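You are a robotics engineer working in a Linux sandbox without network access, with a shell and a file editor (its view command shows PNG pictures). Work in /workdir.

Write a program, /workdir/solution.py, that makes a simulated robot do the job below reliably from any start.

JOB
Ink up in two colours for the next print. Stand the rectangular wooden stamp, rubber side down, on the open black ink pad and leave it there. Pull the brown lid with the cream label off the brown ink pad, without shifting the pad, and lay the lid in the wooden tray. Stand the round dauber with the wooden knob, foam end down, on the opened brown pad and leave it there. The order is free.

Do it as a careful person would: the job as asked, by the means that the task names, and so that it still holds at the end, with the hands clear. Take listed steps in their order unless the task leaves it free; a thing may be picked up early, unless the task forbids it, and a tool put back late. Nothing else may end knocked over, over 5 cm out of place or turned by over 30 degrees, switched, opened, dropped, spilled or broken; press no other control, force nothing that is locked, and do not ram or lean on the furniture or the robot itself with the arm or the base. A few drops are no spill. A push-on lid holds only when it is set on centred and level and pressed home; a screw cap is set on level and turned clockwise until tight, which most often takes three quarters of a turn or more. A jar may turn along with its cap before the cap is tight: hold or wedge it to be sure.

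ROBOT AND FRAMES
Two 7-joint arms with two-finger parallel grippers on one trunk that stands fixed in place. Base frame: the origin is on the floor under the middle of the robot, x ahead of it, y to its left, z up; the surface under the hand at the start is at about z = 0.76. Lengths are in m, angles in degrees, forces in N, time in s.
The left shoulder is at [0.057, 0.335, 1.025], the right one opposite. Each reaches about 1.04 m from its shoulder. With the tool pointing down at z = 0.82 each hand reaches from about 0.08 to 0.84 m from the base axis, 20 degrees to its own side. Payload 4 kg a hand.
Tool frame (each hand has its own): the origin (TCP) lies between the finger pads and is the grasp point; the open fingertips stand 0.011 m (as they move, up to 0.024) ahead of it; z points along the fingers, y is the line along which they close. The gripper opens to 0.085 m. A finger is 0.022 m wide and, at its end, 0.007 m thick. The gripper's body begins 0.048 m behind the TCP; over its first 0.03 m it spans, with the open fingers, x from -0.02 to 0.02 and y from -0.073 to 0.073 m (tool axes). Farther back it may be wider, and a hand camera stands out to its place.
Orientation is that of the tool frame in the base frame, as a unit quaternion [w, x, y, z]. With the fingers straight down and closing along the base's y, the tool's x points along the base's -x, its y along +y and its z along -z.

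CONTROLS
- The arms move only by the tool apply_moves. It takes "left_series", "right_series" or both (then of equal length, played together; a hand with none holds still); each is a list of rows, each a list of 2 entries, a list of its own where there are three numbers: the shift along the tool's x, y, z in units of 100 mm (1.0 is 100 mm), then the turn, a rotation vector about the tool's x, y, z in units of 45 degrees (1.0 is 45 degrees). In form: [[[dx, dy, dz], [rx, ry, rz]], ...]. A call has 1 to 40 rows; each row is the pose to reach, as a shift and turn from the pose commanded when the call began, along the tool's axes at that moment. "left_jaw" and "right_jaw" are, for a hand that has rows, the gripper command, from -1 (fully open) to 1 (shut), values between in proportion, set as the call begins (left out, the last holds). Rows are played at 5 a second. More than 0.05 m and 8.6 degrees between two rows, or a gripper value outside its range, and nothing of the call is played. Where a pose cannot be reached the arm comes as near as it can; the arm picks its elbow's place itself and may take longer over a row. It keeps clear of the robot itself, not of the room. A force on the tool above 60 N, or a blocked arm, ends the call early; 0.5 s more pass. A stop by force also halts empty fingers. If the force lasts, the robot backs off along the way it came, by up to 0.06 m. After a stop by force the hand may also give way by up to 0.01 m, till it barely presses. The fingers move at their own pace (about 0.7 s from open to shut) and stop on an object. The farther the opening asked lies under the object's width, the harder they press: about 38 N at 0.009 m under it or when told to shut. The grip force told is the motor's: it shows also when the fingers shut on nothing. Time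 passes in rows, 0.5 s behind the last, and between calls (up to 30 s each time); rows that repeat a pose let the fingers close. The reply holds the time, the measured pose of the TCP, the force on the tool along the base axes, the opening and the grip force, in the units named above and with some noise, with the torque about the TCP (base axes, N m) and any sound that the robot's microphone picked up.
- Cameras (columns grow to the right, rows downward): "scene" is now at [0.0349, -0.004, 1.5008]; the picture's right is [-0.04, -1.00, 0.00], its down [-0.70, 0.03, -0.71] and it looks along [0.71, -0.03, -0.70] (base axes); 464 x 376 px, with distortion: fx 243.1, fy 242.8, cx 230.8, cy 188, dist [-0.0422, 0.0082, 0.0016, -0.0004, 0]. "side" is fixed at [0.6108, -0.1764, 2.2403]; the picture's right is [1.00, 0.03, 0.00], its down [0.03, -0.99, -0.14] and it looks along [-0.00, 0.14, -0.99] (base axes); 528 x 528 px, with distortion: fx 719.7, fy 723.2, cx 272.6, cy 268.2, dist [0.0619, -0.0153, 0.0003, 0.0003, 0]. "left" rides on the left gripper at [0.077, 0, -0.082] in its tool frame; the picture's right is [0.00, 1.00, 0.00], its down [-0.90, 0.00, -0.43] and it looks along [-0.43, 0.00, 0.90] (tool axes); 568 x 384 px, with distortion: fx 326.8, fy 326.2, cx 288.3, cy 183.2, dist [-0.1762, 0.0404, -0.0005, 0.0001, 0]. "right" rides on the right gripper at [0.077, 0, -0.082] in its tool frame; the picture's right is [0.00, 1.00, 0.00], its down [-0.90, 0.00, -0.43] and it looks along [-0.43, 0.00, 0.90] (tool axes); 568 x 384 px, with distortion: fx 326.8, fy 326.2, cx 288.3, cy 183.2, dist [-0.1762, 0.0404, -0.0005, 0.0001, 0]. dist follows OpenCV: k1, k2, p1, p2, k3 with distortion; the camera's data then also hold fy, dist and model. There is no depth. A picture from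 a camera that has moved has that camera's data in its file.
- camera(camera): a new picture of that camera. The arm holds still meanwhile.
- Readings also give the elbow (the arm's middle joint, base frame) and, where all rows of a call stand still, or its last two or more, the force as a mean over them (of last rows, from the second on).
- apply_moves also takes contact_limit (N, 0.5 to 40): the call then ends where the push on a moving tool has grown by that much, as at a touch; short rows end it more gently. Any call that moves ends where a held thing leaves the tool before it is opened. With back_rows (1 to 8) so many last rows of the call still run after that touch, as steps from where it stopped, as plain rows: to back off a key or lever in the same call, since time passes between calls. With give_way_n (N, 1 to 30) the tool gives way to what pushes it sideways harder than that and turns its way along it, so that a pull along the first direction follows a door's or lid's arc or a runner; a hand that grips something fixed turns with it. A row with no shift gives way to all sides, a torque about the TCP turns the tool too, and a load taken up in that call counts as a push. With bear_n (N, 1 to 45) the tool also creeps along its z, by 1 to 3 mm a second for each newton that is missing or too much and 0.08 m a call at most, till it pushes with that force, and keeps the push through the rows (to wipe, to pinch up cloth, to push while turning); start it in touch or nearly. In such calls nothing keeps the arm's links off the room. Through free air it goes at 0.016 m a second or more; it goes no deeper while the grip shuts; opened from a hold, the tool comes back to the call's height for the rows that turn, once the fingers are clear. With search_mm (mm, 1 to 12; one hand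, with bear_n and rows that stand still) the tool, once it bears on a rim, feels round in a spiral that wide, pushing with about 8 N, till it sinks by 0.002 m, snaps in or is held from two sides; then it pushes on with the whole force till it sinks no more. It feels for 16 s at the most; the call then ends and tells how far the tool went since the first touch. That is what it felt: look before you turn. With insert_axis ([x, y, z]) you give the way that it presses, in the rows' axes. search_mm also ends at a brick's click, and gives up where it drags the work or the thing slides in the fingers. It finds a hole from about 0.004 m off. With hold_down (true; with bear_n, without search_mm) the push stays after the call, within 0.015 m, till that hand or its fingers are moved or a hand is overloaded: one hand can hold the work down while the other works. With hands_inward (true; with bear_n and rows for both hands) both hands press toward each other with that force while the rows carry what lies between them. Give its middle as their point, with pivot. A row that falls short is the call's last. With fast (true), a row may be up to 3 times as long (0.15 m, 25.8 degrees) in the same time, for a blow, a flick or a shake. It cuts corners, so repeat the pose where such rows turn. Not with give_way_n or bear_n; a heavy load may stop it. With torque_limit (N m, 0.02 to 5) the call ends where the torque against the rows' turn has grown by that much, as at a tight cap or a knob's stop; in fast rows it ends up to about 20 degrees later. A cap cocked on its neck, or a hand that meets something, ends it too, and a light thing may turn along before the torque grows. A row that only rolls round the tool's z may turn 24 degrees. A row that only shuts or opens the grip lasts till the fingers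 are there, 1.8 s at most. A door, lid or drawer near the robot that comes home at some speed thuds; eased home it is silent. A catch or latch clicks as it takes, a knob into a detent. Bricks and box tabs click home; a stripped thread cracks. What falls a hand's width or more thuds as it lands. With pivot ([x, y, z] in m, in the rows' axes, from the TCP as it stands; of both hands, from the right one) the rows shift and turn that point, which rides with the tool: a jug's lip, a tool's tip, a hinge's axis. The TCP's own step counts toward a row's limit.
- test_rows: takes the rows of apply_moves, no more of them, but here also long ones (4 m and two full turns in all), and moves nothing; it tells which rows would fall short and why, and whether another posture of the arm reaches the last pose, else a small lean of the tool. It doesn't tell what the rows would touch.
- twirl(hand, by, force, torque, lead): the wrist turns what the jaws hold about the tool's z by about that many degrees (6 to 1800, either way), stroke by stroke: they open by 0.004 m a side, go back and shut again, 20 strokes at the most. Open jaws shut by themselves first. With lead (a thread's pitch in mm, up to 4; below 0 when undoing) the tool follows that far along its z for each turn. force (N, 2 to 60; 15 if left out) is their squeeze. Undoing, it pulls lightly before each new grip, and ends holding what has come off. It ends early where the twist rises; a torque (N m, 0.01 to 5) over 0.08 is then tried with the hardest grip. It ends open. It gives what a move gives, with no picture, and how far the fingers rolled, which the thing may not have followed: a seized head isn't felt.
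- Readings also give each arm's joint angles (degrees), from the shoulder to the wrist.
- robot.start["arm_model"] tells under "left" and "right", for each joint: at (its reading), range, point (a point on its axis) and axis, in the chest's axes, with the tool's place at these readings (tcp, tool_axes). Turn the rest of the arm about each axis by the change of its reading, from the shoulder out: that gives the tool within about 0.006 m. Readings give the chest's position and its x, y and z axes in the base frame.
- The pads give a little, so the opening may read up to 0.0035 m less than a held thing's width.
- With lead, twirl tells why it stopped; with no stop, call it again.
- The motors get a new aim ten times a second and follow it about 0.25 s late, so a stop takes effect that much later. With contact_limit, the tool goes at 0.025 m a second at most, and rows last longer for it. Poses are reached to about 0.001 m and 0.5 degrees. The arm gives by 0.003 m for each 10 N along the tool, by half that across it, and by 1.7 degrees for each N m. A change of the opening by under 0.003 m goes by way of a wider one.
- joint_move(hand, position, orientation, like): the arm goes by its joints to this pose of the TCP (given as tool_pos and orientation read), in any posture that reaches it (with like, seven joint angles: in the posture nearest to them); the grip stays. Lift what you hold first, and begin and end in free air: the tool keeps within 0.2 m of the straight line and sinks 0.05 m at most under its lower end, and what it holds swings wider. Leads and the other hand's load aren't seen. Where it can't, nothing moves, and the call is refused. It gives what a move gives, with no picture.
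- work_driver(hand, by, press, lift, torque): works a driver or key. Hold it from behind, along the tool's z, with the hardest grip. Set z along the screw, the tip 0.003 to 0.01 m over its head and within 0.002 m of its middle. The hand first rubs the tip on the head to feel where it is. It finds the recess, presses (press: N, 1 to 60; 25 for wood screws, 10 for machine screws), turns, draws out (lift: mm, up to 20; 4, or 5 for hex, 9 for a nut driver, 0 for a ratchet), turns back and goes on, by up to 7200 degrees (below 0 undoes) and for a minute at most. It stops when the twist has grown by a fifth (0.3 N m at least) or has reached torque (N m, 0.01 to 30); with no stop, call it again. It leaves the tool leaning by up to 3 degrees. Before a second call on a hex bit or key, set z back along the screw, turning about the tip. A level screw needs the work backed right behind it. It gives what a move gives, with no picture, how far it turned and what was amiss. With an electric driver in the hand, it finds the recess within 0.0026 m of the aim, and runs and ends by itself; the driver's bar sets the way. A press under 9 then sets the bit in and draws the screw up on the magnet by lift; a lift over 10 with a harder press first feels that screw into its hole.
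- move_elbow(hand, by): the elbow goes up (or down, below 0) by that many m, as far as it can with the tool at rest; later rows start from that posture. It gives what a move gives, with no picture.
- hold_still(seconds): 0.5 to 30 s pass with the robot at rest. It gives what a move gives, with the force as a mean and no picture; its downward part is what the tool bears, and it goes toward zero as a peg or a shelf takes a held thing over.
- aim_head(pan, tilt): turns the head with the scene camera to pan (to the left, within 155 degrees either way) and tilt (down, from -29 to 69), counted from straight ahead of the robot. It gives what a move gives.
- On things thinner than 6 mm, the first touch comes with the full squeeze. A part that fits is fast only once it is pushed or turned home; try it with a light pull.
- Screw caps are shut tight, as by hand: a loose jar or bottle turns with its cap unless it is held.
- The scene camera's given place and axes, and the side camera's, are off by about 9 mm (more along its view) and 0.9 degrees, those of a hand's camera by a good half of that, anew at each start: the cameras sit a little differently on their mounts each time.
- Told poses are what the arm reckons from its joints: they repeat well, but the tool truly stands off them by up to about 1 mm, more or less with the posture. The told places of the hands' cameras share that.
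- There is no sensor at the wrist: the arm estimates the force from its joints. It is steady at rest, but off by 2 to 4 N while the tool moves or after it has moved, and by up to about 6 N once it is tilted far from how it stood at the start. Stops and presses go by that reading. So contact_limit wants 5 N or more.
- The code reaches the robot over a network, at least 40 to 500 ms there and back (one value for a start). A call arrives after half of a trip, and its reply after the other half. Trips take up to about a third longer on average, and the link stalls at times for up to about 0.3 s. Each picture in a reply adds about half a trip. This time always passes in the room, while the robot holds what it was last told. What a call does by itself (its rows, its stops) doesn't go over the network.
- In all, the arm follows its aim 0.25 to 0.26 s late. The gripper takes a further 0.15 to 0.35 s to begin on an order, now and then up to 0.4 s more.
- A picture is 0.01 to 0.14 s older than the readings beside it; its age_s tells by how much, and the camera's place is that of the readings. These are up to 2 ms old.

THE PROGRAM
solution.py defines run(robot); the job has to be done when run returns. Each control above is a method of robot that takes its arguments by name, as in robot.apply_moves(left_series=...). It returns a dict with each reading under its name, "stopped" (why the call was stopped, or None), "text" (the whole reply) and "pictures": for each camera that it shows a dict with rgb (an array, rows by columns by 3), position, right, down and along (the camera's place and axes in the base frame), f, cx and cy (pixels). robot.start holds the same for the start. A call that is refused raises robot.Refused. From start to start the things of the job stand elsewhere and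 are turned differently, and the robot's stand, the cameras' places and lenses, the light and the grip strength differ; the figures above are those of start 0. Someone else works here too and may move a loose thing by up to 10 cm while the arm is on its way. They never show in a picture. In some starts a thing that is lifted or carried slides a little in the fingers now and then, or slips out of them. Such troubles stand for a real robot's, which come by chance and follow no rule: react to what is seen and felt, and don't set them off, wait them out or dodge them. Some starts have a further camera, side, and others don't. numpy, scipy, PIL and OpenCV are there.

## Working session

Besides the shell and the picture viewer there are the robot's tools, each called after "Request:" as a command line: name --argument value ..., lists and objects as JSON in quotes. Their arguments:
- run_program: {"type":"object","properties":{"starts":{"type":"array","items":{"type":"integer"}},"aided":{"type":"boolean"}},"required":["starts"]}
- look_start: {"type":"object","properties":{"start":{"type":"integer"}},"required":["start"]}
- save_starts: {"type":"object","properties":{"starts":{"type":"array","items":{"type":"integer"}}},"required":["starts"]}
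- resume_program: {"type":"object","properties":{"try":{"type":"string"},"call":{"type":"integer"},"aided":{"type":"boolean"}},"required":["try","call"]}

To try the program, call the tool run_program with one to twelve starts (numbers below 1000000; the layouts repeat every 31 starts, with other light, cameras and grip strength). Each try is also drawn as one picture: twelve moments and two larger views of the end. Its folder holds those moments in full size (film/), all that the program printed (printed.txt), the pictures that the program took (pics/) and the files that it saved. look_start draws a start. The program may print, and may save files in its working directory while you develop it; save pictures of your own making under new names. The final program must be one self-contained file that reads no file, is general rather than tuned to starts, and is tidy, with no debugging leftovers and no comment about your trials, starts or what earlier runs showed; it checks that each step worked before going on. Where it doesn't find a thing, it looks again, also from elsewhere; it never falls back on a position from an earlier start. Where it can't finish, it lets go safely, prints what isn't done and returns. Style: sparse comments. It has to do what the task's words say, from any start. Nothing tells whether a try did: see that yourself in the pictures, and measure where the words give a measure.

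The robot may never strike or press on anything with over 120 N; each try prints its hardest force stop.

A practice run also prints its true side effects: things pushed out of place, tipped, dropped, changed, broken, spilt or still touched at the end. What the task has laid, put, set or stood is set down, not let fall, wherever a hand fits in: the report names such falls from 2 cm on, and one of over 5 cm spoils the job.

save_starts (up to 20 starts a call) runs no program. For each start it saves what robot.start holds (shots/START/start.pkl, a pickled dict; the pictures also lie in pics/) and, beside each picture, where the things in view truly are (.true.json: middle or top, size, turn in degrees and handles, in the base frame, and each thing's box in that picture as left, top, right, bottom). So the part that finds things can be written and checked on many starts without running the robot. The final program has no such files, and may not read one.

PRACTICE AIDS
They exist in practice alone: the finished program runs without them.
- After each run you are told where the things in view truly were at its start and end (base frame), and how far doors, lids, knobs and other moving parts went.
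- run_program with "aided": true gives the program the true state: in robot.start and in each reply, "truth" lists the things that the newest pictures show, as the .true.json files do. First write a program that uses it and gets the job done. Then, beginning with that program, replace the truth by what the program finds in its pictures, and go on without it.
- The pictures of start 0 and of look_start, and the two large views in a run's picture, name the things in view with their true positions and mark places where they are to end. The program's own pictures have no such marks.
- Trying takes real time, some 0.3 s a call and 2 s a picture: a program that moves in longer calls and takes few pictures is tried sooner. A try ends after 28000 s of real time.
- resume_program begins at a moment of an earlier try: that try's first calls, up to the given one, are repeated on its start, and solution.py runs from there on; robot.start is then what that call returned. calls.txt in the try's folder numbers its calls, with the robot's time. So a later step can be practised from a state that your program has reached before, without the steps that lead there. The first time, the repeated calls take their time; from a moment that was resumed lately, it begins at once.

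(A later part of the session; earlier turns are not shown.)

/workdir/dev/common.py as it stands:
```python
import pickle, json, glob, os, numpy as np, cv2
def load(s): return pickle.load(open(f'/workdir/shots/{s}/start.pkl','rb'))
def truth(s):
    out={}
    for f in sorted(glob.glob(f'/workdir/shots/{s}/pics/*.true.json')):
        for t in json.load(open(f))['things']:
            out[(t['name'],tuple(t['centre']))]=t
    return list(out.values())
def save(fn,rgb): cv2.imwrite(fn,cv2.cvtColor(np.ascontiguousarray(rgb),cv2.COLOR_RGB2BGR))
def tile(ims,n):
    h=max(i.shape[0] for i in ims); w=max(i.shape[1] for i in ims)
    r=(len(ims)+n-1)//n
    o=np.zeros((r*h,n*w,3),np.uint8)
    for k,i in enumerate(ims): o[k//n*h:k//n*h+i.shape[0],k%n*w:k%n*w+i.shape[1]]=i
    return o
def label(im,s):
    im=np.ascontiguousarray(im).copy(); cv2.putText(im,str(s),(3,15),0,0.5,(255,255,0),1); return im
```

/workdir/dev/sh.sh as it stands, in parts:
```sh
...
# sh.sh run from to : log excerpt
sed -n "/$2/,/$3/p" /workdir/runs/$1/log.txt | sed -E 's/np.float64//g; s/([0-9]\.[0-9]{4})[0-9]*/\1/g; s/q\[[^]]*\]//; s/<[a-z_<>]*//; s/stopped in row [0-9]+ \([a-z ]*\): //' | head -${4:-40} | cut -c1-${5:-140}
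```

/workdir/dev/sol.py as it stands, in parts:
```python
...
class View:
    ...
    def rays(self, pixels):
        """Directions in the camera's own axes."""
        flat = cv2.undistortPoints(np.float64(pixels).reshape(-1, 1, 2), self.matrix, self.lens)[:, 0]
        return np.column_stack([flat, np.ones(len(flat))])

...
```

```bash
cd /workdir/dev; sed -n '/GRIP hold/,$p' ../runs/017_start14/log.txt | sed -E 's/np.float64//g; s/([0-9]\.[0-9]{4})[0-9]*/\1/g; s/q\[[^]]*\]//; s/<[a-z_<>]*//; s/stopped in row [0-9]+ \([a-z ]*\): //' | cut -c1-170 | head -120
```

```text
GRIP hold right [-0.025, 0.0, 0.0194] y0.0 l120.0 [0.068, 0.079, 0.166]
  travel l t155 [0.5514, 0.0019, 0.8441] y-0 t0 F[-0.5, -0.7, 0.8] w0.0788 g0.0   
SPOT 26 lid True [0.5409, 0.0009, 0.7679] y0.0 l0.0 [1.0, 1.0] confirm
  reach_round l t157 [0.55, 0.0005, 0.8228] y0 t0 F[-1.6, 0.6, 0.3] w0.0788 g0.1   
  lower l t159 [0.5501, 0.0007, 0.7872] y0 t0 F[0.2, -0.6, 1.0] w0.0788 g0.1   
  set_width l t161 [0.5501, 0.0008, 0.7875] y-0 t0 F[-0.1, -0.3, -0.2] w0.0688 g32.5   
LOAD 27 lid True [-0.0098, -0.0003, 0.0207] [0.5403, 0.0011, 0.7668] y0.0 l0.6 [1.0]
GRIP lid left [0.009, 0.0, 0.0195] y0.0 l180.0 [0.068, 0.079, 0.144]
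  press_down r t163 [0.5179, 0.0027, 0.7793] y-1 t60 F[-5.2, -3.1, 18.5] w0.0692 g31.4   
  pull_lid l t164 [0.5504, 0.0019, 0.7873] y-0 t0 F[3.4, -1.3, -5.1] w0.0688 g33.0   
  pull_lid l t165 [0.5502, 0.0023, 0.7877] y0 t0 F[4.8, -0.4, -10.2] w0.0688 g32.5   
  pull_lid l t166 [0.55, 0.0028, 0.7879] y-0 t0 F[3.8, -0.6, -12.8] w0.0688 g33.3   
  pull_lid l t167 [0.5498, 0.0041, 0.7882] y-0 t0 F[4.6, -0.2, -17.4] w0.0688 g32.9   
  pull_lid l t169 [0.5498, 0.0039, 0.79] y-0 t0 F[5.3, -0.7, -19.8] w0.0688 g32.1   ['heard: pop']
  pull_lid r t170 [0.5174, 0.002, 0.7803] y-1 t60 F[-0.1, 1.5, 0.4] w0.0792 g0.0   ['heard: snap']
  set_width r t172 [0.5175, 0.0021, 0.7803] y-1 t60 F[-0.3, 1.6, 0.3] w0.0792 g0.1   
  pull_lid l t173 [0.5511, 0.0016, 0.8179] y0 t0 F[-0.1, -0.6, -1.6] w0.0688 g32.4   
  pull_lid r t175 [0.4675, 0.0025, 0.9309] y-0 t60 F[0.8, 0.5, 1.2] w0.0792 g0.0   
  carry l t176 [0.5509, 0.0014, 0.8195] y-0 t0 F[0.3, 0.0, -1.5] w0.0688 g32.7   
  carry l t180 [0.4777, 0.3325, 0.8199] y13 t0 F[-0.1, 0.1, -0.8] w0.0688 g32.5   
LOAD 28 lid True [-0.0099, -0.0003, 0.0208] [0.468, 0.3307, 0.7991] y13.3 l0.1 [1.0]
SPOT 28 tray True [0.4767, 0.3334, 0.76] y-76.5 l0.0 [0.82] target_is_there
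  carry l t182 [0.4776, 0.3325, 0.8197] y13 t0 F[-0.4, 0.0, -0.5] w0.0688 g32.3   
  carry l t183 [0.4862, 0.3359, 0.8201] y13 t0 F[-2.1, -0.5, -1.3] w0.0688 g32.4   
LOAD 29 lid True [-0.0097, -0.0003, 0.0209] [0.4767, 0.3342, 0.7991] y13.2 l0.4 [1.0]
  carry l t184 [0.4862, 0.3358, 0.8202] y13 t0 F[-1.7, -0.7, -1.3] w0.0688 g32.7   
  carry l t185 [0.4863, 0.3348, 0.82] y14 t0 F[-1.0, 0.4, -0.2] w0.0688 g32.6   
  lower l t187 [0.4866, 0.3352, 0.7925] y13 t0 F[0.7, -0.1, 1.4] w0.0688 g32.3   
  lower l t189 [0.4865, 0.3353, 0.7924] y13 t0 F[-0.5, -0.5, 2.4] w0.0688 g32.4  the force on the tool changed by as much as was asked; the commanded pose now lies on the
  set_width l t190 [0.4865, 0.3353, 0.7924] y13 t0 F[0.0, -0.4, 0.8] w0.081 g0.1   
  let_go l t192 [0.4868, 0.3348, 0.843] y13 t0 F[-0.8, -0.5, -1.5] w0.081 g0.2   
  set_width l t194 [0.4868, 0.3347, 0.843] y13 t0 F[-0.7, -0.7, -1.2] w0.0851 g0.1   
  withdraw l t196 [0.4869, 0.3346, 0.9296] y13 t0 F[-1.1, 0.5, -0.8] w0.0851 g0.1   
  travel l t198 [0.4803, 0.4196, 1.02] y-0 t20 F[0.8, -0.9, -0.2] w0.0851 g0.1   
  swing r t204 [0.4797, -0.4199, 1.0203] y0 t20 F[0.9, 0.2, 0.8] w0.0792 g0.1   
  travel l t206 [0.4275, 0.333, 0.8755] y0 t20 F[0.1, 0.2, 1.4] w0.0851 g0.0   
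SPOT 30 lid True [0.477, 0.3331, 0.7732] y13.1 l0.0 [1.0, 1.0] look_close
SPOT 30 tray True [0.4776, 0.3337, 0.76] y-76.7 l0.0 [0.91] is_placed
PLACED lid False [0.0004, -0.0008, 0.0132] y89.8 l0.0
  travel l t209 [0.4769, 0.3329, 0.8474] y13 t0 F[0.0, -1.5, 0.1] w0.0821 g0.0   
SPOT 31 lid True [0.4749, 0.3321, 0.775] y14.1 l9.2 [0.72, 0.83] confirm
  reach_round l t210 [0.4775, 0.335, 0.8285] y14 t9 F[-0.3, -1.2, 0.1] w0.0821 g0.1   
  lower l t213 [0.4776, 0.3333, 0.7942] y14 t9 F[-0.1, -0.6, 0.6] w0.0821 g0.0   
  set_width l t214 [0.4777, 0.3333, 0.7947] y14 t9 F[-0.4, -0.5, 0.3] w0.0692 g33.0   
LOAD 32 lid True [0.0029, -0.0008, 0.023] [0.4769, 0.333, 0.7715] y13.5 l0.4 [0.93]
GRIP lid left [0.0, 0.0, 0.019] y0.0 l180.0 [0.068, 0.082, 0.0]
  carry l t216 [0.4777, 0.3335, 0.8225] y14 t9 F[-1.0, -1.2, -1.1] w0.0692 g32.6   
  carry l t217 [0.4687, 0.3317, 0.8216] y14 t9 F[-0.1, -1.2, -1.1] w0.0692 g31.9   
LOAD 33 lid True [0.003, -0.0009, 0.0227] [0.468, 0.3315, 0.7987] y13.5 l0.4 [0.93]
SPOT 33 tray True [0.4776, 0.3337, 0.76] y-76.7 l0.0 [0.71, 0.19, 0.0, 0.34, 0.24, 0.53] target_is_there
  carry l t219 [0.4686, 0.3317, 0.8225] y14 t9 F[-0.4, -1.2, -0.9] w0.0692 g32.7   
  carry l t220 [0.4781, 0.3337, 0.822] y13 t9 F[-1.4, -1.3, 0.2] w0.0692 g32.6   
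LOAD 34 lid True [0.003, -0.0012, 0.0231] [0.4775, 0.3341, 0.7987] y13.0 l0.4 [0.93]
  carry l t222 [0.4779, 0.3339, 0.8228] y13 t9 F[-0.9, -0.7, -0.5] w0.0692 g32.7   
  carry l t223 [0.478, 0.3329, 0.8225] y13 t9 F[-1.0, -1.2, -0.5] w0.0692 g32.8   
  lower l t225 [0.4791, 0.3332, 0.795] y14 t9 F[-0.5, -1.1, 1.5] w0.0692 g32.6   
  lower l t226 [0.4791, 0.3336, 0.7948] y14 t9 F[-1.2, -0.6, 1.3] w0.0692 g32.8  the force on the tool changed by as much as was asked; the commanded pose now lies on the
  set_width l t228 [0.4792, 0.3334, 0.7949] y14 t9 F[-1.4, -1.0, 1.0] w0.081 g0.1   
  let_go l t230 [0.4785, 0.3353, 0.8455] y14 t9 F[-0.2, -0.9, -1.3] w0.081 g0.1   
  set_width l t231 [0.4788, 0.335, 0.8446] y14 t9 F[-0.8, -1.3, -0.5] w0.0851 g0.1   
  withdraw l t233 [0.478, 0.3364, 0.9305] y14 t9 F[-0.2, -0.9, -1.8] w0.0851 g0.0   
  travel l t236 [0.4797, 0.4195, 1.0199] y-0 t20 F[-0.7, 0.0, -0.7] w0.0851 g0.0   
  travel l t238 [0.4295, 0.3335, 0.8751] y-0 t20 F[0.2, 0.1, 1.1] w0.0851 g0.0   
SPOT 35 lid True [0.4785, 0.3329, 0.773] y13.3 l0.0 [1.0, 1.0] look_close
SPOT 35 tray True [0.4776, 0.3337, 0.76] y-76.7 l0.0 [0.91] is_placed
PLACED lid False [0.0011, 0.0007, 0.013] y90.1 l0.0
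  travel l t240 [0.4783, 0.3332, 0.8468] y14 t0 F[-0.4, -0.2, 0.8] w0.0825 g0.0   
SPOT 36 lid True [0.4762, 0.3321, 0.7749] y14.1 l9.4 [0.72, 0.83] confirm
  reach_round l t242 [0.4794, 0.3346, 0.829] y14 t9 F[-1.3, -0.8, 0.8] w0.0825 g0.1   
  lower l t244 [0.4784, 0.334, 0.7937] y14 t9 F[-0.6, -0.7, 0.4] w0.0825 g0.2   
  set_width l t246 [0.4783, 0.3339, 0.794] y14 t9 F[-1.0, -0.5, 2.6] w0.0696 g32.0   
LOAD 37 lid True [0.0033, -0.0008, 0.0224] [0.478, 0.3338, 0.7714] y13.6 l0.4 [0.96]
GRIP lid left [0.0, 0.0, 0.019] y0.0 l180.0 [0.068, 0.082, 0.0]
  carry l t248 [0.4781, 0.3338, 0.8217] y14 t9 F[-0.7, 0.8, -1.9] w0.0696 g32.6   
  carry l t249 [0.4684, 0.3313, 0.8212] y14 t9 F[-0.3, -0.9, -0.5] w0.0696 g32.6   
LOAD 38 lid True [0.0032, -0.001, 0.0225] [0.4681, 0.3316, 0.7985] y13.2 l0.2 [0.96]
SPOT 38 tray True [0.4776, 0.3337, 0.76] y-76.7 l0.0 [0.7, 0.17, 0.34, 0.0, 0.21, 0.65] target_is_there
  carry l t251 [0.4684, 0.3315, 0.8217] y14 t9 F[-1.2, -0.6, -1.1] w0.0696 g33.1   
  carry l t252 [0.4783, 0.3336, 0.8218] y14 t10 F[-0.7, -1.0, -0.5] w0.0696 g33.1   
LOAD 39 lid True [0.003, -0.0007, 0.0219] [0.4778, 0.3334, 0.7997] y13.1 l0.5 [0.99]
  carry l t253 [0.4784, 0.3335, 0.8219] y14 t9 F[-0.7, -1.0, -0.8] w0.0696 g32.6   
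  carry l t254 [0.4782, 0.3336, 0.8214] y14 t9 F[-0.7, 0.2, -0.6] w0.0696 g32.8   
  lower l t256 [0.4784, 0.3339, 0.7943] y14 t9 F[0.2, -0.5, 2.4] w0.0696 g32.4   
  lower l t258 [0.4783, 0.3341, 0.7941] y14 t9 F[0.0, -0.1, 0.3] w0.0696 g32.8  the force on the tool changed by as much as was asked; the commanded pose now lies on the 
  set_width l t260 [0.4784, 0.3341, 0.7941] y14 t9 F[-0.4, -0.6, -0.6] w0.0825 g0.2   
  let_go l t261 [0.4777, 0.3348, 0.8436] y14 t9 F[-0.6, -0.7, -0.6] w0.0825 g0.1   
  set_width l t263 [0.4777, 0.3349, 0.8436] y14 t9 F[-0.4, -1.1, -1.3] w0.0851 g0.1   
  withdraw l t265 [0.4767, 0.3369, 0.9308] y14 t9 F[-0.1, -1.5, -0.9] w0.0851 g0.0   
  travel l t267 [0.4802, 0.4192, 1.0202] y0 t20 F[-0.1, -0.9, -0.4] w0.0851 g0.0   
  travel l t269 [0.4276, 0.3344, 0.8742] y-1 t20 F[0.3, 1.4, 0.8] w0.0851 g0.0   
SPOT 40 lid True [0.478, 0.3332, 0.7731] y13.5 l0.0 [1.0, 1.0] look_close
SPOT 40 tray True [0.4776, 0.3334, 0.76] y-76.8 l0.0 [0.88] is_placed
PLACED lid False [0.0003, 0.0004, 0.0131] y90.3 l0.0
  travel l t272 [0.4783, 0.3336, 0.8473] y13 t0 F[-0.7, -0.5, -0.9] w0.0825 g0.0   
SPOT 41 lid True [0.4758, 0.3329, 0.7753] y14.3 l8.7 [0.72, 0.85] confirm
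  reach_round l t273 [0.4783, 0.3339, 0.8294] y15 t9 F[-0.4, -1.1, 0.0] w0.0825 g0.0   
  lower l t276 [0.4792, 0.3349, 0.7938] y14 t9 F[-0.8, 0.0, 1.5] w0.0825 g0.0   
  set_width l t278 [0.4787, 0.3349, 0.7942] y14 t9 F[0.0, -0.7, 3.4] w0.0692 g32.8   
LOAD 42 lid True [0.0017, -0.0005, 0.0226] [0.4771, 0.3345, 0.7716] y13.7 l0.4 [0.94]
GRIP lid left [0.0, 0.0, 0.019] y0.0 l180.0 [0.068, 0.082, 0.0]
  carry l t280 [0.4785, 0.3342, 0.8214] y14 t9 F[-1.2, -0.1, -0.1] w0.0 g26.9  the held thing left the tool; the commanded pose is now the measured one 
PRINT lid: the lid slipped out of the fingers
  set_width l t283 [0.4785, 0.3342, 0.8214] y14 t9 F[-1.1, -0.3, -0.2] w0.0118 g0.0   
  withdraw l t285 [0.4786, 0.3354, 0.9298] y14 t9 F[-0.2, -0.1, -0.7] w0.0118 g0.1   
  travel l t288 [0.4802, 0.4198, 1.0206] y0 t20 F[0.3, 0.5, 0.2] w0.0851 g0.0   
  travel l t290 [0.4273, 0.3345, 0.8736] y-0 t20 F[-0.4, 0.4, 1.4] w0.0851 g0.0   
SPOT 43 lid True [0.4806, 0.3335, 0.773] y13.4 l0.0 [1.0, 1.0] look_close
SPOT 43 tray True [0.4776, 0.3336, 0.76] y-76.8 l0.0 [0.9] is_placed
PLACED lid False [0.0007, 0.0028, 0.013] y90.2 l0.0
  travel l t293 [0.4804, 0.3335, 0.8475] y13 t0 F[-0.7, -0.7, 0.8] w0.0821 g0.0   
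SPOT 44 lid True [0.4784, 0.3327, 0.7748] y14.3 l9.0 [0.72, 0.83] confirm
  reach_round l t294 [0.4814, 0.3345, 0.8289] y15 t9 F[-0.7, -0.3, 0.6] w0.0821 g0.2   
  lower l t297 [0.4812, 0.3335, 0.7934] y14 t9 F[-0.2, -1.0, 0.9] w0.0821 g0.2   
  set_width l t299 [0.4813, 0.3336, 0.7939] y14 t9 F[0.1, -1.5, 1.1] w0.0692 g32.5   
LOAD 45 lid True [0.0029, -0.0006, 0.0223] [0.4806, 0.3336, 0.7714] y13.8 l0.4 [0.96]
GRIP lid left [0.0, 0.0, 0.019] y0.0 l180.0 [0.068, 0.082, 0.0]
  carry l t301 [0.4814, 0.3341, 0.8215] y14 t9 F[-0.1, -0.6, -1.4] w0.0692 g32.7   
  carry l t302 [0.468, 0.3313, 0.8217] y14 t9 F[-0.1, -1.5, -1.4] w0.0692 g0.3   
LOAD 46 lid True [0.0049, -0.0001, 0.0441] [0.4661, 0.33, 0.7774] y15.1 l4.5 [0.33, 0.0, 0.0, 0.71, 0.0, 0.67, 0.72, 0.0, 0.53]
SPOT 46 tray True [0.4776, 0.3336, 0.76] y-76.8 l0.0 [0.7, 0.42, 0.09, 0.0, 0.0, 0.09] target_is_there
```

View /workdir/runs/017_start14/film.png

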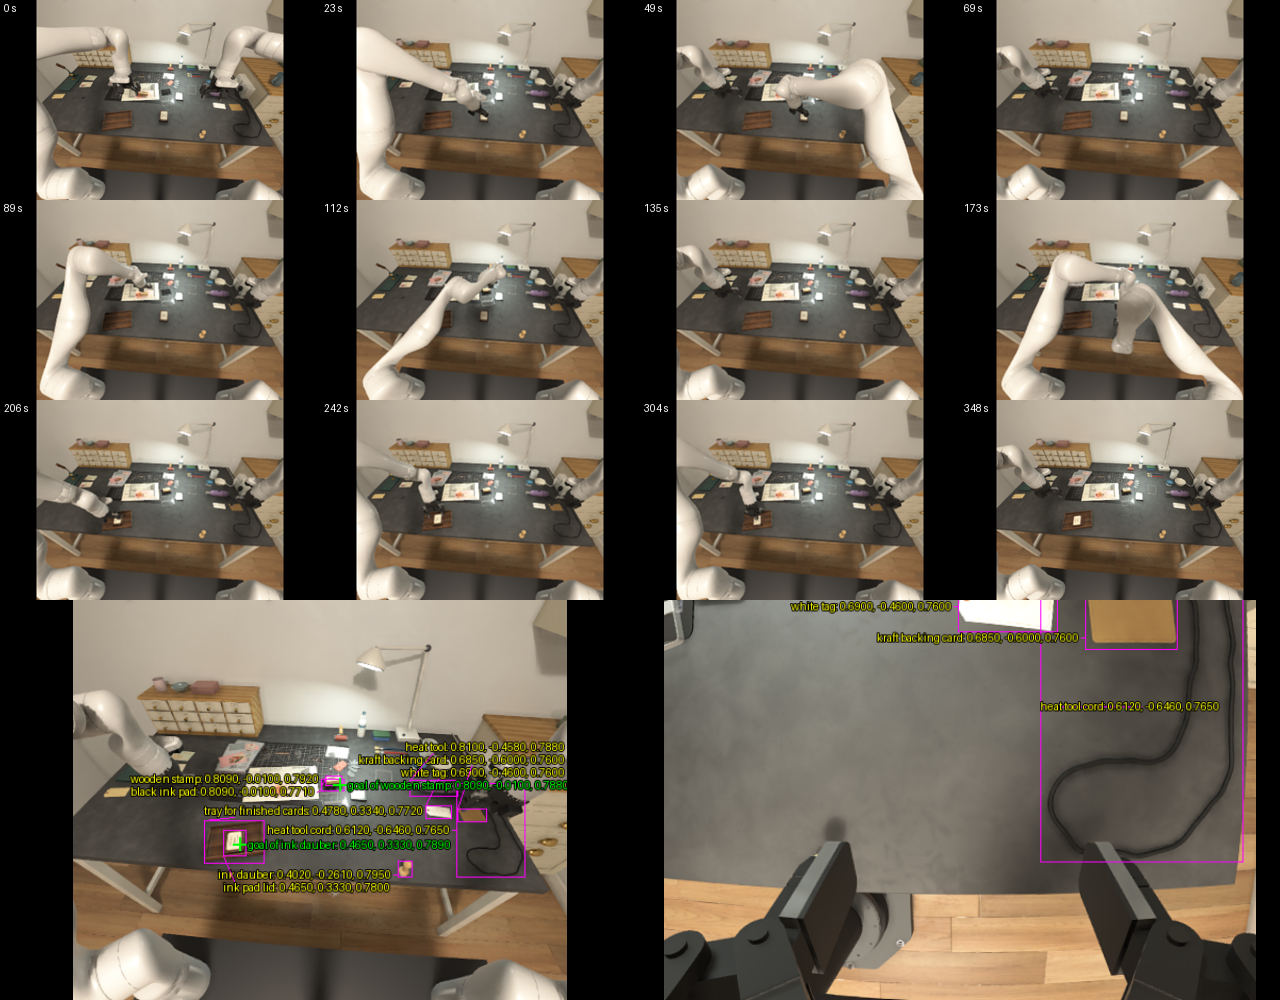

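```bash
cd /workdir/dev; for d in ../runs/017_start{13,15,16,17,18,19,20} ../runs/015_start{8,11}; do echo "== $d"; grep -E "press_down|pull_lid|PRINT" $d/log.txt | grep -v -E "^(SPOT|LOAD)|travel|reach_round<|hold_pad|<take" | sed -E 's/np.float64//g; s/([0-9]\.[0-9]{4})[0-9]*/\1/g; s/q\[[^]]*\]//; s/<[a-z_<>]*//; s/stopped in row [0-9]+ \([a-z ]*\): //' | cut -c1-125 ; done
```

```text
== ../runs/017_start13
  press_down r t184 [0.5668, 0.0013, 0.7798] y-1 t61 F[-3.7, -4.8, 18.4] w0.0691 g38.6   
  pull_lid l t185 [0.6002, 0.0027, 0.7876] y-0 t0 F[3.8, -2.3, -2.4] w0.0688 g39.9   
  pull_lid l t186 [0.6001, 0.003, 0.7876] y-0 t0 F[4.7, -2.2, -5.7] w0.0688 g39.5   
  pull_lid l t187 [0.5998, 0.0041, 0.7877] y-0 t0 F[5.4, -3.3, -9.5] w0.0688 g39.7   
  pull_lid l t189 [0.5998, 0.0047, 0.7877] y-0 t1 F[5.2, -3.1, -13.3] w0.0688 g39.8   
  pull_lid l t190 [0.5993, 0.0054, 0.7882] y-0 t1 F[5.3, -4.0, -16.7] w0.0688 g39.0   
  pull_lid l t191 [0.5989, 0.0057, 0.7895] y-0 t1 F[7.4, -3.9, -17.6] w0.0688 g39.5   
  pull_lid l t192 [0.5989, 0.0061, 0.7913] y-0 t1 F[7.9, -3.6, -18.4] w0.0688 g39.4   ['heard: pop']
  pull_lid r t194 [0.5658, 0.0007, 0.7802] y-1 t60 F[1.4, -0.6, -0.5] w0.0792 g0.0   
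  set_width r t195 [0.5658, 0.0006, 0.7801] y-1 t60 F[1.7, -0.5, -0.3] w0.0792 g0.0   
  pull_lid l t197 [0.6008, 0.0018, 0.8174] y-0 t0 F[0.1, -0.3, 0.2] w0.0688 g39.6   
  pull_lid r t199 [0.5159, 0.0013, 0.9302] y-0 t60 F[-0.1, 0.1, -0.4] w0.0792 g0.1   
PRINT All three steps are done.
== ../runs/017_start15
  press_down r t178 [0.5685, -0.05, 0.7789] y1 t61 F[-3.3, 0.0, 18.3] w0.0693 g31.1   
  pull_lid l t179 [0.6009, -0.0499, 0.7873] y-0 t0 F[3.3, -2.2, -2.9] w0.0693 g31.1   
  pull_lid l t180 [0.601, -0.0495, 0.7874] y-0 t0 F[2.3, -0.9, -8.0] w0.0693 g31.5   
  pull_lid l t181 [0.6007, -0.0486, 0.7876] y-0 t0 F[4.2, -1.7, -11.5] w0.0693 g31.5   
  pull_lid l t182 [0.6003, -0.0481, 0.7877] y-0 t1 F[4.6, -1.4, -14.6] w0.0693 g31.5   ['heard: pop']
  pull_lid r t183 [0.5682, -0.0506, 0.7783] y0 t60 F[1.1, -0.4, 0.5] w0.0792 g0.0   ['heard: snap']
  set_width r t185 [0.568, -0.0506, 0.7782] y1 t60 F[0.7, -0.6, 0.5] w0.0792 g0.1   
  pull_lid l t187 [0.6008, -0.0501, 0.8178] y-0 t0 F[-1.2, 0.8, -0.6] w0.0 g26.5  the held thing left the tool; the commanded
  pull_lid r t189 [0.5181, -0.0502, 0.9284] y0 t60 F[1.9, -1.5, 2.5] w0.0792 g0.1   
PRINT lid: the lid slipped out of the fingers
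  press_down r t242 [0.5721, -0.05, 0.7793] y-2 t61 F[-3.4, 0.0, 17.3] w0.0687 g31.4   
  pull_lid l t243 [0.6055, -0.0511, 0.7868] y-3 t0 F[2.7, -1.2, -5.3] w0.0693 g31.6   
  pull_lid l t244 [0.6054, -0.0505, 0.7869] y-3 t0 F[5.4, -2.4, -9.4] w0.0693 g31.4   
  pull_lid l t244 [0.6054, -0.05, 0.787] y-3 t0 F[4.8, -3.0, -12.8] w0.0693 g31.5   
  pull_lid l t246 [0.6054, -0.0496, 0.7871] y-3 t0 F[5.7, -1.9, -16.7] w0.0693 g31.5   
  pull_lid l t246 [0.6048, -0.0487, 0.7872] y-2 t0 F[5.4, -2.6, -16.7] w0.0693 g32.2   
  pull_lid l t247 [0.604, -0.0491, 0.7874] y-3 t0 F[5.3, -2.2, -16.1] w0.0693 g31.3   ['heard: pop']
  pull_lid r t249 [0.5718, -0.0513, 0.7784] y-3 t60 F[-0.6, -0.9, 2.0] w0.0792 g0.1   
  set_width r t250 [0.5718, -0.0512, 0.7784] y-3 t60 F[-0.7, -0.7, 2.5] w0.0792 g0.1   
  pull_lid l t252 [0.6055, -0.0519, 0.8174] y-3 t0 F[-1.8, -0.9, -1.3] w0.0693 g31.3   
  pull_lid r t254 [0.5215, -0.0491, 0.9286] y-3 t60 F[-0.9, -0.6, 1.4] w0.0792 g0.0   
PRINT All three steps are done.
== ../runs/017_start16
PRINT stamp: the stamp slipped out of the fingers
  press_down r t186 [0.4662, 0.0008, 0.7793] y-0 t61 F[-1.2, -3.5, 15.9] w0.0688 g23.1   
  pull_lid l t187 [0.5003, 0.001, 0.7869] y-1 t0 F[1.9, -0.3, -3.8] w0.0693 g23.3   
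  pull_lid l t188 [0.5001, 0.0019, 0.7871] y-0 t0 F[3.8, -0.7, -10.2] w0.0693 g24.0   
  pull_lid l t189 [0.5, 0.0024, 0.7872] y-0 t0 F[4.9, -0.7, -14.4] w0.0693 g23.7   
  pull_lid l t190 [0.4996, 0.003, 0.7879] y-0 t0 F[4.9, -1.0, -19.2] w0.0693 g23.7   ['heard: pop']
  pull_lid r t193 [0.4653, 0.0002, 0.7795] y1 t60 F[-0.2, -1.9, 0.3] w0.0788 g0.1   ['heard: snap']
  set_width r t194 [0.4653, 0.0001, 0.7794] y1 t60 F[0.3, -1.2, 0.7] w0.0788 g0.4   
  pull_lid l t195 [0.4994, 0.0003, 0.8088] y-1 t0 F[-0.2, 0.0, -2.1] w0.0 g0.0  the held thing left the tool; the commanded p
  pull_lid r t198 [0.4158, -0.0002, 0.9292] y0 t60 F[1.3, -1.2, -0.8] w0.0788 g0.0   
PRINT lid: the lid slipped out of the fingers
  press_down r t251 [0.464, -0.0032, 0.7792] y-3 t61 F[-2.2, -3.8, 18.8] w0.0693 g23.7   
  pull_lid l t252 [0.4978, -0.0044, 0.7865] y-2 t0 F[4.8, 2.8, -5.1] w0.0693 g23.7   
  pull_lid l t253 [0.4977, -0.004, 0.7866] y-2 t0 F[5.1, 2.5, -11.3] w0.0693 g23.8   
  pull_lid l t254 [0.4975, -0.0036, 0.7867] y-2 t0 F[4.7, 1.5, -14.5] w0.0693 g23.5   ['heard: pop']
  pull_lid r t255 [0.463, -0.0044, 0.7789] y-2 t60 F[-0.5, -2.1, -0.4] w0.0795 g0.1   
  set_width r t257 [0.463, -0.0043, 0.7789] y-2 t60 F[-0.3, -2.3, 0.1] w0.0795 g0.0   
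  pull_lid l t258 [0.4977, -0.0048, 0.8164] y-2 t0 F[1.8, 0.4, -2.4] w0.0693 g23.2   
  pull_lid r t261 [0.4143, -0.0019, 0.9292] y-2 t60 F[0.2, -2.9, -0.6] w0.0795 g0.0   
PRINT All three steps are done.
== ../runs/017_start17
  press_down r t162 [0.4602, 0.0006, 0.7797] y0 t60 F[-1.5, 0.0, 17.8] w0.0688 g38.7   
  pull_lid l t163 [0.494, 0.0005, 0.7878] y0 t0 F[3.4, -0.9, -4.3] w0.0688 g40.4   
  pull_lid l t164 [0.494, 0.0008, 0.7878] y0 t0 F[2.8, -1.5, -5.4] w0.0688 g39.6   
  pull_lid l t166 [0.4933, 0.0019, 0.7881] y0 t1 F[2.9, -1.6, -11.4] w0.0688 g39.5   
  pull_lid l t166 [0.4926, 0.0025, 0.789] y0 t1 F[3.9, -1.2, -15.1] w0.0688 g39.8   
  pull_lid l t168 [0.4928, 0.0027, 0.7907] y0 t1 F[4.1, -1.4, -16.3] w0.0688 g39.5   
  pull_lid l t169 [0.4928, 0.0031, 0.7929] y0 t1 F[4.5, -0.7, -18.6] w0.0688 g39.1   
  pull_lid l t170 [0.4926, 0.0031, 0.7963] y0 t1 F[4.1, -0.9, -17.4] w0.0688 g38.8   
  pull_lid l t171 [0.4929, 0.0032, 0.7996] y0 t1 F[5.4, -0.4, -17.7] w0.0688 g39.4   
  pull_lid l t173 [0.494, -0.0002, 0.7925] y-0 t0 F[2.4, 2.1, -10.9] w0.0688 g39.3   ['heard: pop']
  lower l t175 [0.4949, -0.0013, 0.7875] y-0 t0 F[-1.5, 6.9, 7.4] w0.0688 g39.9   ['heard: snap']
  set_width l t178 [0.495, -0.0013, 0.7876] y-0 t0 F[0.0, -0.5, 0.2] w0.0808 g0.1   
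  let_go l t180 [0.4945, -0.0016, 0.8329] y-0 t1 F[0.7, 0.5, 0.5] w0.0808 g0.1   
PRINT lid: the lid did not come free
  press_down r t239 [0.4554, 0.0005, 0.7793] y-1 t61 F[-3.2, -0.6, 18.1] w0.0688 g39.0   
  pull_lid l t240 [0.4898, 0.0002, 0.7878] y-0 t0 F[2.5, 0.1, -3.2] w0.0688 g39.6   
  pull_lid l t241 [0.4895, 0.0007, 0.7877] y-0 t0 F[3.3, 0.3, -7.4] w0.0688 g38.7   
  pull_lid l t242 [0.4894, 0.0015, 0.7879] y-0 t1 F[4.0, 0.0, -11.8] w0.0688 g39.4   
  pull_lid l t243 [0.4892, 0.0019, 0.7897] y-0 t1 F[4.8, 0.0, -14.9] w0.0688 g38.7   
  pull_lid l t244 [0.4884, 0.002, 0.7923] y-0 t1 F[4.5, 0.1, -14.9] w0.0688 g39.1   
  pull_lid l t245 [0.4888, 0.0014, 0.7951] y-0 t1 F[3.8, -0.2, -16.2] w0.0688 g38.5   
  pull_lid l t246 [0.4888, 0.0019, 0.7982] y-0 t1 F[5.0, -0.4, -15.7] w0.0688 g39.3   
  pull_lid l t248 [0.4896, -0.0005, 0.7915] y-0 t0 F[2.5, 2.7, -11.7] w0.0688 g39.4   ['heard: pop']
  lower l t250 [0.4906, -0.0019, 0.7873] y-1 t0 F[-2.1, 4.6, 7.1] w0.0688 g39.4   ['heard: snap']
  set_width l t253 [0.4907, -0.002, 0.7874] y-0 t0 F[0.1, -0.5, 0.8] w0.0808 g0.0   
  let_go l t255 [0.4901, -0.0017, 0.8318] y-0 t0 F[0.3, -0.2, 1.1] w0.0808 g0.1   
PRINT lid: the lid did not come free
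  press_down r t314 [0.4765, 0.0003, 0.7795] y-1 t60 F[-2.8, -0.7, 17.9] w0.0688 g38.7   
  pull_lid l t315 [0.5104, -0.0002, 0.7879] y-1 t0 F[3.1, 0.5, -2.4] w0.0688 g39.4   
  pull_lid l t316 [0.5103, 0.0001, 0.788] y-1 t0 F[3.4, 0.8, -7.2] w0.0688 g39.0   
  pull_lid l t317 [0.5099, 0.0009, 0.7883] y-1 t1 F[3.2, 0.4, -11.6] w0.0688 g39.0   
  pull_lid l t318 [0.5091, 0.0011, 0.7898] y-1 t1 F[3.7, -0.7, -14.4] w0.0688 g39.4   
  pull_lid l t319 [0.5093, 0.0018, 0.7917] y-1 t1 F[5.7, 0.0, -17.6] w0.0688 g39.1   
  pull_lid l t320 [0.5091, 0.0018, 0.7947] y-1 t1 F[5.5, -0.2, -18.0] w0.0688 g39.4   ['heard: pop']
  pull_lid r t321 [0.4764, -0.0001, 0.7873] y-1 t60 F[0.9, 0.4, 3.1] w0.0792 g0.0   
  set_width r t323 [0.4764, -0.0001, 0.7871] y-0 t60 F[1.3, 0.4, 2.6] w0.0792 g0.0   
  pull_lid l t324 [0.5104, -0.0011, 0.8176] y-1 t0 F[-0.1, 0.4, 0.0] w0.0688 g39.2   
  pull_lid r t326 [0.4262, 0.0002, 0.9369] y-1 t60 F[1.0, 0.6, 3.6] w0.0792 g0.1   
PRINT All three steps are done.
== ../runs/017_start18
  press_down r t187 [0.5165, -0.0499, 0.7794] y-0 t61 F[-7.0, -2.5, 18.4] w0.0692 g29.0   
  pull_lid l t188 [0.5495, -0.0493, 0.7872] y-0 t0 F[5.0, -0.2, -5.5] w0.0692 g29.1   
  pull_lid l t189 [0.5495, -0.0485, 0.7872] y-0 t0 F[6.1, -1.6, -10.1] w0.0692 g29.6   
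  pull_lid l t190 [0.5492, -0.048, 0.7873] y-0 t0 F[5.7, -1.1, -14.0] w0.0692 g29.3   
  pull_lid l t191 [0.5487, -0.048, 0.7887] y-0 t0 F[4.5, -0.6, -15.7] w0.0692 g29.3   ['heard: pop']
  pull_lid r t193 [0.516, -0.0499, 0.7765] y0 t60 F[0.0, -1.0, -3.8] w0.0794 g0.0   
  set_width r t194 [0.5163, -0.05, 0.7768] y0 t60 F[-0.4, -1.1, -3.7] w0.0794 g0.1   
  pull_lid l t196 [0.5492, -0.0498, 0.8171] y-0 t0 F[0.1, 0.9, -0.8] w0.0 g23.6  the held thing left the tool; the commanded 
  pull_lid r t199 [0.466, -0.0497, 0.9268] y0 t60 F[-1.1, -0.1, -3.5] w0.0794 g0.0   
PRINT lid: the lid slipped out of the fingers
PRINT All three steps are done.
== ../runs/017_start19
  press_down r t186 [0.5661, 0.0517, 0.7797] y-1 t61 F[-4.0, -1.6, 17.9] w0.0692 g42.8   
  pull_lid l t188 [0.6012, 0.052, 0.7881] y0 t0 F[4.0, 0.0, -4.2] w0.0692 g45.2   
  pull_lid l t189 [0.6011, 0.0526, 0.7882] y0 t0 F[5.5, 0.3, -6.8] w0.0692 g43.8   
  pull_lid l t190 [0.6009, 0.0531, 0.7884] y0 t0 F[6.4, -0.8, -12.3] w0.0692 g44.5   
  pull_lid l t191 [0.6004, 0.0536, 0.7885] y0 t0 F[7.0, -0.1, -16.6] w0.0692 g44.0   
  pull_lid l t192 [0.6002, 0.0543, 0.7897] y0 t0 F[6.8, 0.4, -20.3] w0.0692 g44.1   
  pull_lid l t194 [0.5997, 0.0546, 0.7902] y0 t0 F[7.9, 1.4, -22.3] w0.0692 g44.0   
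  pull_lid l t195 [0.5995, 0.0546, 0.7921] y0 t0 F[8.5, 1.0, -22.6] w0.0692 g43.8   
  pull_lid l t196 [0.5993, 0.055, 0.7937] y0 t1 F[9.2, -0.4, -23.0] w0.0692 g43.9   ['heard: pop']
  pull_lid r t198 [0.5653, 0.0507, 0.7804] y-0 t60 F[0.4, 0.4, -0.8] w0.0792 g0.0   
  set_width r t199 [0.5653, 0.0507, 0.7802] y-0 t60 F[0.7, 0.5, -0.6] w0.0792 g0.1   
  pull_lid l t201 [0.6012, 0.051, 0.8183] y0 t0 F[0.2, -1.2, -1.0] w0.0692 g44.4   
  pull_lid r t203 [0.5151, 0.0505, 0.9309] y-0 t60 F[0.2, 0.7, -0.4] w0.0792 g0.0   
PRINT All three steps are done.
== ../runs/017_start20
  press_down r t165 [0.5155, 0.001, 0.7786] y-0 t61 F[-4.6, -2.3, 17.7] w0.0692 g36.7   
  pull_lid l t166 [0.5503, 0.0012, 0.7879] y0 t0 F[5.0, -1.4, -0.6] w0.0688 g37.5   
  pull_lid l t167 [0.5502, 0.0017, 0.788] y0 t0 F[6.3, -1.1, -5.7] w0.0688 g37.7   
  pull_lid l t168 [0.5501, 0.0025, 0.7881] y0 t0 F[6.7, -0.2, -9.5] w0.0688 g37.7   
  pull_lid l t169 [0.5496, 0.0032, 0.7886] y0 t0 F[7.8, -0.1, -13.7] w0.0688 g37.1   ['heard: pop']
  pull_lid r t170 [0.515, 0.0002, 0.7779] y0 t60 F[1.6, -1.4, -1.5] w0.0791 g0.1   
  set_width r t172 [0.515, 0.0003, 0.7779] y-0 t60 F[1.4, -1.7, -1.6] w0.0791 g0.2   
  pull_lid l t173 [0.5501, 0.0011, 0.8184] y-0 t0 F[0.6, 0.9, -1.3] w0.0688 g37.4   
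  pull_lid r t175 [0.4657, 0.0011, 0.9283] y-0 t60 F[-1.2, -3.0, -2.0] w0.0791 g0.0   
PRINT All three steps are done.
== ../runs/015_start8
  press_down r t177 [0.5818, 0.0003, 0.7803] y-0 t51 F[-4.0, -4.2, 18.0] w0.0688 g26.4   
  pull_lid l t178 [0.6155, 0.0002, 0.7889] y-0 t10 F[4.9, 0.0, -1.9] w0.0692 g27.1   
  pull_lid l t179 [0.6154, 0.001, 0.789] y-0 t10 F[5.9, -0.2, -3.8] w0.0692 g26.7   
  pull_lid l t180 [0.6152, 0.0017, 0.7888] y-0 t10 F[6.5, -0.4, -9.2] w0.0692 g26.6   
  pull_lid l t181 [0.6152, 0.0021, 0.7889] y-0 t10 F[6.0, 0.7, -12.7] w0.0692 g26.8   
  pull_lid l t182 [0.6148, 0.0027, 0.789] y-0 t10 F[6.5, -0.1, -13.0] w0.0692 g26.4   ['heard: pop']
  pull_lid r t184 [0.5813, 0.0002, 0.7774] y-0 t50 F[4.1, 0.7, 2.6] w0.0796 g0.0   
  set_width r t185 [0.5812, 0.0002, 0.7774] y-0 t50 F[4.3, 0.4, 3.1] w0.0796 g0.4   
  pull_lid l t186 [0.6159, 0.0004, 0.8178] y-0 t10 F[0.1, -0.6, -6.1] w0.0692 g26.6   
  pull_lid r t189 [0.5301, -0.0003, 0.9268] y-0 t50 F[1.1, -0.2, -3.4] w0.0796 g0.0   
PRINT All three steps are done.
== ../runs/015_start11
  press_down r t195 [0.5171, 0.0008, 0.7791] y-0 t61 F[-4.0, -3.1, 17.2] w0.0691 g28.2   
  pull_lid l t196 [0.5505, 0.0015, 0.7866] y-0 t0 F[4.8, 0.5, -5.6] w0.0691 g28.9   
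  pull_lid l t197 [0.55, 0.0021, 0.7867] y-0 t0 F[6.3, -1.2, -8.0] w0.0691 g28.4   
  pull_lid l t198 [0.5495, 0.0027, 0.7867] y-0 t0 F[5.7, -1.0, -12.0] w0.0691 g28.0   ['heard: pop']
  pull_lid r t200 [0.5166, -0.0005, 0.7769] y-0 t60 F[0.8, -1.2, -0.9] w0.0797 g0.0   
  set_width r t201 [0.5167, -0.0003, 0.777] y-0 t60 F[0.9, -1.3, -1.0] w0.0797 g0.2   
  pull_lid l t202 [0.5502, 0.001, 0.816] y-0 t0 F[0.8, -0.1, -0.6] w0.0691 g28.4   
  pull_lid r t205 [0.4664, -0.0, 0.9274] y-0 t60 F[-0.4, -0.8, -2.1] w0.0797 g0.0   
PRINT All three steps are done.
```

```bash
cd /workdir/dev; sed -n '/GRIP stamp/,/PLACED stamp True/p' ../runs/017_start16/log.txt | sed -E 's/np.float64//g; s/([0-9]\.[0-9]{4})[0-9]*/\1/g; s/q\[[^]]*\]//; s/<[a-z_<>]*//; s/stopped in row [0-9]+ \([a-z ]*\): //' | cut -c1-150 | head -50; grep -B8 -m1 "GRIP stamp" ../runs/017_start16/log.txt | cut -c1-150
```

```text
GRIP stamp left [0.0, 0.0, 0.0253] y90.0 l160.0 [0.065, 0.085, 0.167]
  carry l t95 [0.7164, 0.1832, 0.8229] y-1 t20 F[1.1, 0.0, -1.2] w0.03 g2.1  the held thing left the tool; the commanded pose is now the measured one 
PRINT stamp: the stamp slipped out of the fingers
  set_width l t97 [0.7163, 0.1833, 0.8229] y-1 t20 F[1.3, -0.3, -1.0] w0.042 g0.1   
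  withdraw l t99 [0.7167, 0.1825, 0.9308] y-1 t20 F[0.4, 1.6, -4.3] w0.042 g0.1   
  travel l t103 [0.4798, 0.4202, 1.0199] y-0 t20 F[1.2, 1.5, -1.3] w0.0853 g0.1   
  travel l t106 [0.6614, 0.1973, 0.8754] y-13 t25 F[1.3, 0.2, -1.2] w0.0853 g0.1   
SPOT 19 stamp True [0.7294, 0.1859, 0.7622] y-87.9 l0.0 [0.61, 1.0, 1.0, 1.0] look_close
PLACED stamp False [-0.1962, 0.0249, 0.0002] y-14.0 l0.0
  travel l t108 [0.709, 0.0157, 0.875] y-26 t25 F[-0.9, 1.1, -1.0] w0.0853 g0.1   
SPOT 20 black pad True [0.7601, -0.0094, 0.762] y-74.0 l0.0 [1.0] look_close
  travel l t111 [0.7294, 0.1859, 0.8431] y2 t20 F[0.6, 1.3, -1.6] w0.0853 g0.0   
SPOT 21 stamp True [0.7296, 0.1867, 0.7615] y-88.3 l0.0 [1.0, 1.0] confirm
  reach_round l t112 [0.7293, 0.1869, 0.8225] y2 t20 F[1.3, 0.5, -0.7] w0.0853 g0.1   
  lower l t115 [0.7296, 0.1867, 0.7859] y2 t20 F[2.3, -0.1, 0.1] w0.0853 g0.1   
  set_width l t117 [0.7307, 0.1875, 0.7897] y2 t20 F[2.3, 0.4, 2.3] w0.066 g24.1   
LOAD 22 stamp True [-0.0097, -0.0013, 0.0268] [0.7309, 0.1889, 0.7612] y-88.2 l0.9 [0.97]
GRIP stamp left [0.0, 0.0, 0.0253] y90.0 l160.0 [0.065, 0.085, 0.167]
  carry l t118 [0.7297, 0.1867, 0.8213] y2 t20 F[-0.4, 1.2, -1.5] w0.066 g23.3   
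  carry l t122 [0.7063, -0.0265, 0.8246] y16 t20 F[0.9, 1.8, -0.2] w0.066 g23.9   
LOAD 23 stamp True [-0.0097, -0.0009, 0.0265] [0.7058, -0.0254, 0.7964] y-73.9 l0.3 [0.99]
SPOT 23 black pad True [0.7601, -0.0094, 0.762] y-74.0 l0.0 [0.62, 0.28, 0.07, 0.0, 0.0, 0.12] target_is_there
  carry l t123 [0.7063, -0.0263, 0.8248] y16 t20 F[0.4, 1.7, 0.0] w0.066 g23.4   
  carry l t125 [0.7604, -0.0098, 0.8239] y16 t20 F[1.7, -0.4, -2.4] w0.066 g23.9   
LOAD 24 stamp True [-0.0098, -0.001, 0.0264] [0.7597, -0.0086, 0.7957] y-73.8 l0.2 [0.97]
  carry l t126 [0.7603, -0.01, 0.8243] y16 t20 F[1.3, -0.2, -1.5] w0.066 g23.2   
  carry l t127 [0.761, -0.0116, 0.8244] y16 t20 F[0.8, 0.4, -1.1] w0.066 g23.7   
  lower l t129 [0.7606, -0.0103, 0.8147] y16 t20 F[1.6, 0.5, -0.4] w0.066 g23.4   
  lower l t131 [0.762, -0.0109, 0.8072] y15 t20 F[0.6, 0.1, 2.6] w0.066 g24.1  the force on the tool changed by as much as was asked; the commanded po
  set_width l t133 [0.7609, -0.0102, 0.807] y15 t20 F[1.2, -0.3, 0.5] w0.0853 g0.1   
  let_go l t134 [0.7615, -0.0113, 0.8567] y15 t20 F[1.5, 0.8, -2.3] w0.0848 g0.0   
  set_width l t136 [0.7614, -0.0114, 0.8567] y15 t20 F[1.2, 0.3, -2.3] w0.0848 g0.0   
  withdraw l t138 [0.7605, -0.0112, 0.9292] y15 t20 F[0.5, 1.9, 0.0] w0.0848 g0.0   
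  travel l t142 [0.4784, 0.4179, 1.0216] y0 t20 F[0.6, -1.8, -1.2] w0.0853 g0.2   
  travel r t146 [0.7092, -0.0327, 0.8866] y25 t25 F[1.2, -1.1, 0.4] w0.0853 g0.1   
SPOT 25 stamp True [0.76, -0.0097, 0.7786] y-74.3 l0.0 [1.0, 1.0] look_close
SPOT 25 black pad False [0.7601, -0.0094, 0.762] y-74.0 l0.0 [0.0, 0.0, 0.0, 0.0, 0.0, 0.0] is_placed
PLACED stamp True [0.0003, -0.0002, 0.0166] y-0.3 l0.0
  travel<look_at<look_close l t84 [0.7094, 0.0146, 0.8737] y-26 t25 F[0.3, 0.2, -1.0] w0.0853 g0.0 q[12, 52, -29, 69, 35, 41, -22]  
SPOT 16 black pad True [0.76, -0.0096, 0.762] y-73.9 l0.0 [0.99] look_close<locate<place
  travel<take<place l t87 [0.7157, 0.1823, 0.8441] y-0 t20 F[1.9, 0.8, -0.9] w0.0853 g0.1 q[5, 49, -20, 76, 32, 41, -36]  
SPOT 17 stamp True [0.7163, 0.1829, 0.7621] y-90.7 l0.0 [1.0, 1.0] confirm<take<place
  reach_round<take<place l t88 [0.7161, 0.1832, 0.8213] y-1 t20 F[1.6, -0.7, -0.3] w0.0853 g0.1 q[5, 51, -19, 77, 32, 37, -37]  
  lower<reach_round<take l t91 [0.716, 0.1827, 0.7882] y-1 t20 F[0.6, -0.4, -0.3] w0.0853 g0.0 q[6, 54, -16, 78, 33, 34, -38]  
  set_width<take<place l t92 [0.7161, 0.1827, 0.7883] y-1 t20 F[1.1, -0.2, -1.1] w0.066 g24.1 q[6, 54, -16, 78, 33, 34, -38]  
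LOAD 18 stamp True [-0.0087, -0.001, 0.0247] [0.7164, 0.1838, 0.7621] y-90.6 l1.5 [0.95]
GRIP stamp left [0.0, 0.0, 0.0253] y90.0 l160.0 [0.065, 0.085, 0.167]
```

```bash
cd /workdir/dev; cat x2.py; python3 rp.py 3 0.75 017_start16:17,18,19,21,22,23,24,25; grep -E "^SPOT (17|19|21) " ../runs/017_start16/log.txt
```

```text
VARIANTS=[(-0.037,-0.003,0.0,14),(-0.037,-0.003,0.065,14),(-0.025,0.009,0.0,20),(-0.012,0.022,0.0,22),(-0.043,-0.008,0.0,14)]
def run(robot):
    job=Job(robot); L,R=job.arms
    def tr():
        T=robot.camera(camera='right')['truth']; return {t['name']:t for t in T if t['centre'][0]<0.7}
    for HOLD_X,PULL_X,SQ,PRESS in VARIANTS:
        g0=tr(); p0=np.array(g0['sepia ink pad']['centre']); out=[]
        def st():
            g=tr(); r=L.readings; d=(np.array(g['sepia ink pad']['centre'])-p0)*1000
            out.append(f"F{-r['left_ft_force'][2]:.0f}/R{r['right_ft_force'][2]:.0f} d{d[0]:.0f},{d[1]:.0f},{d[2]:.0f} t{g['sepia ink pad']['tilt']} gap{(g['ink pad lid']['centre'][2]-g['sepia ink pad']['centre'][2])*1000:.0f}"+(' POP' if 'pop' in r['text'] else ''))
        pad=Pose(np.append(p0[:2],DESK),spin(g0['sepia ink pad'].get('turn',0) if 0 else 0))
        hold=pad@Pose((HOLD_X,0,0.0013+tip_drop(0.067,60)),hand_axes(0,60))
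        pull=pad@Pose((PULL_X,0,0.0104+tip_drop(0.067,0)),hand_axes(0,0))
        R.move(above(hold,0.04),width=0.079); job.reach_round(R,hold); R.set_width(SQ)
        L.travel(above(pull,0.06),0.079); job.reach_round(L,pull); L.set_width(0)
        R.press_down(PRESS); start=L.pose; sq=R.squeeze
        for k in range(8):
            L.play(L.rows([L.pose+UP*0.003]*2)); st()
            if 'pop' in L.readings['text']: break
        R.move(R.pose+UP*0.009,step=0.003,width=0.079); R.set_width(0.079); st()
        _print0((HOLD_X,PULL_X,sq,PRESS),' | '.join(out))
        R.move(above(hold,0.015)-np.array([0.03,0,0]))
        t=tr()['sepia ink pad']['centre']; l=tr()['ink pad lid']['centre']
        goal=start+np.array([t[0]-l[0],t[1]-l[1],0])+(L.pose.p-start.p)*(1,1,0)
        L.move(goal+UP*0.012); L.move(goal-UP*0.012,step=0.002,contact_limit=20); _print0('  seat',[x for x in L.readings['text'].split('\n') if 'heard' in x],tr()['ink pad lid']['centre'],tr()['sepia ink pad']['centre'])
        L.move(L.pose+UP*0.004,width=0.08); L.set_width(0.08); L.move(L.pose+UP*0.08)
SPOT 17 stamp True [0.7163, 0.1829, 0.7621] y-90.7 l0.0 [1.0, 1.0] confirm<take<place
SPOT 19 stamp True [0.7294, 0.1859, 0.7622] y-87.9 l0.0 [0.61, 1.0, 1.0, 1.0] look_close<locate<is_placed
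SPOT 21 stamp True [0.7296, 0.1867, 0.7615] y-88.3 l0.0 [1.0, 1.0] confirm<take<place
```

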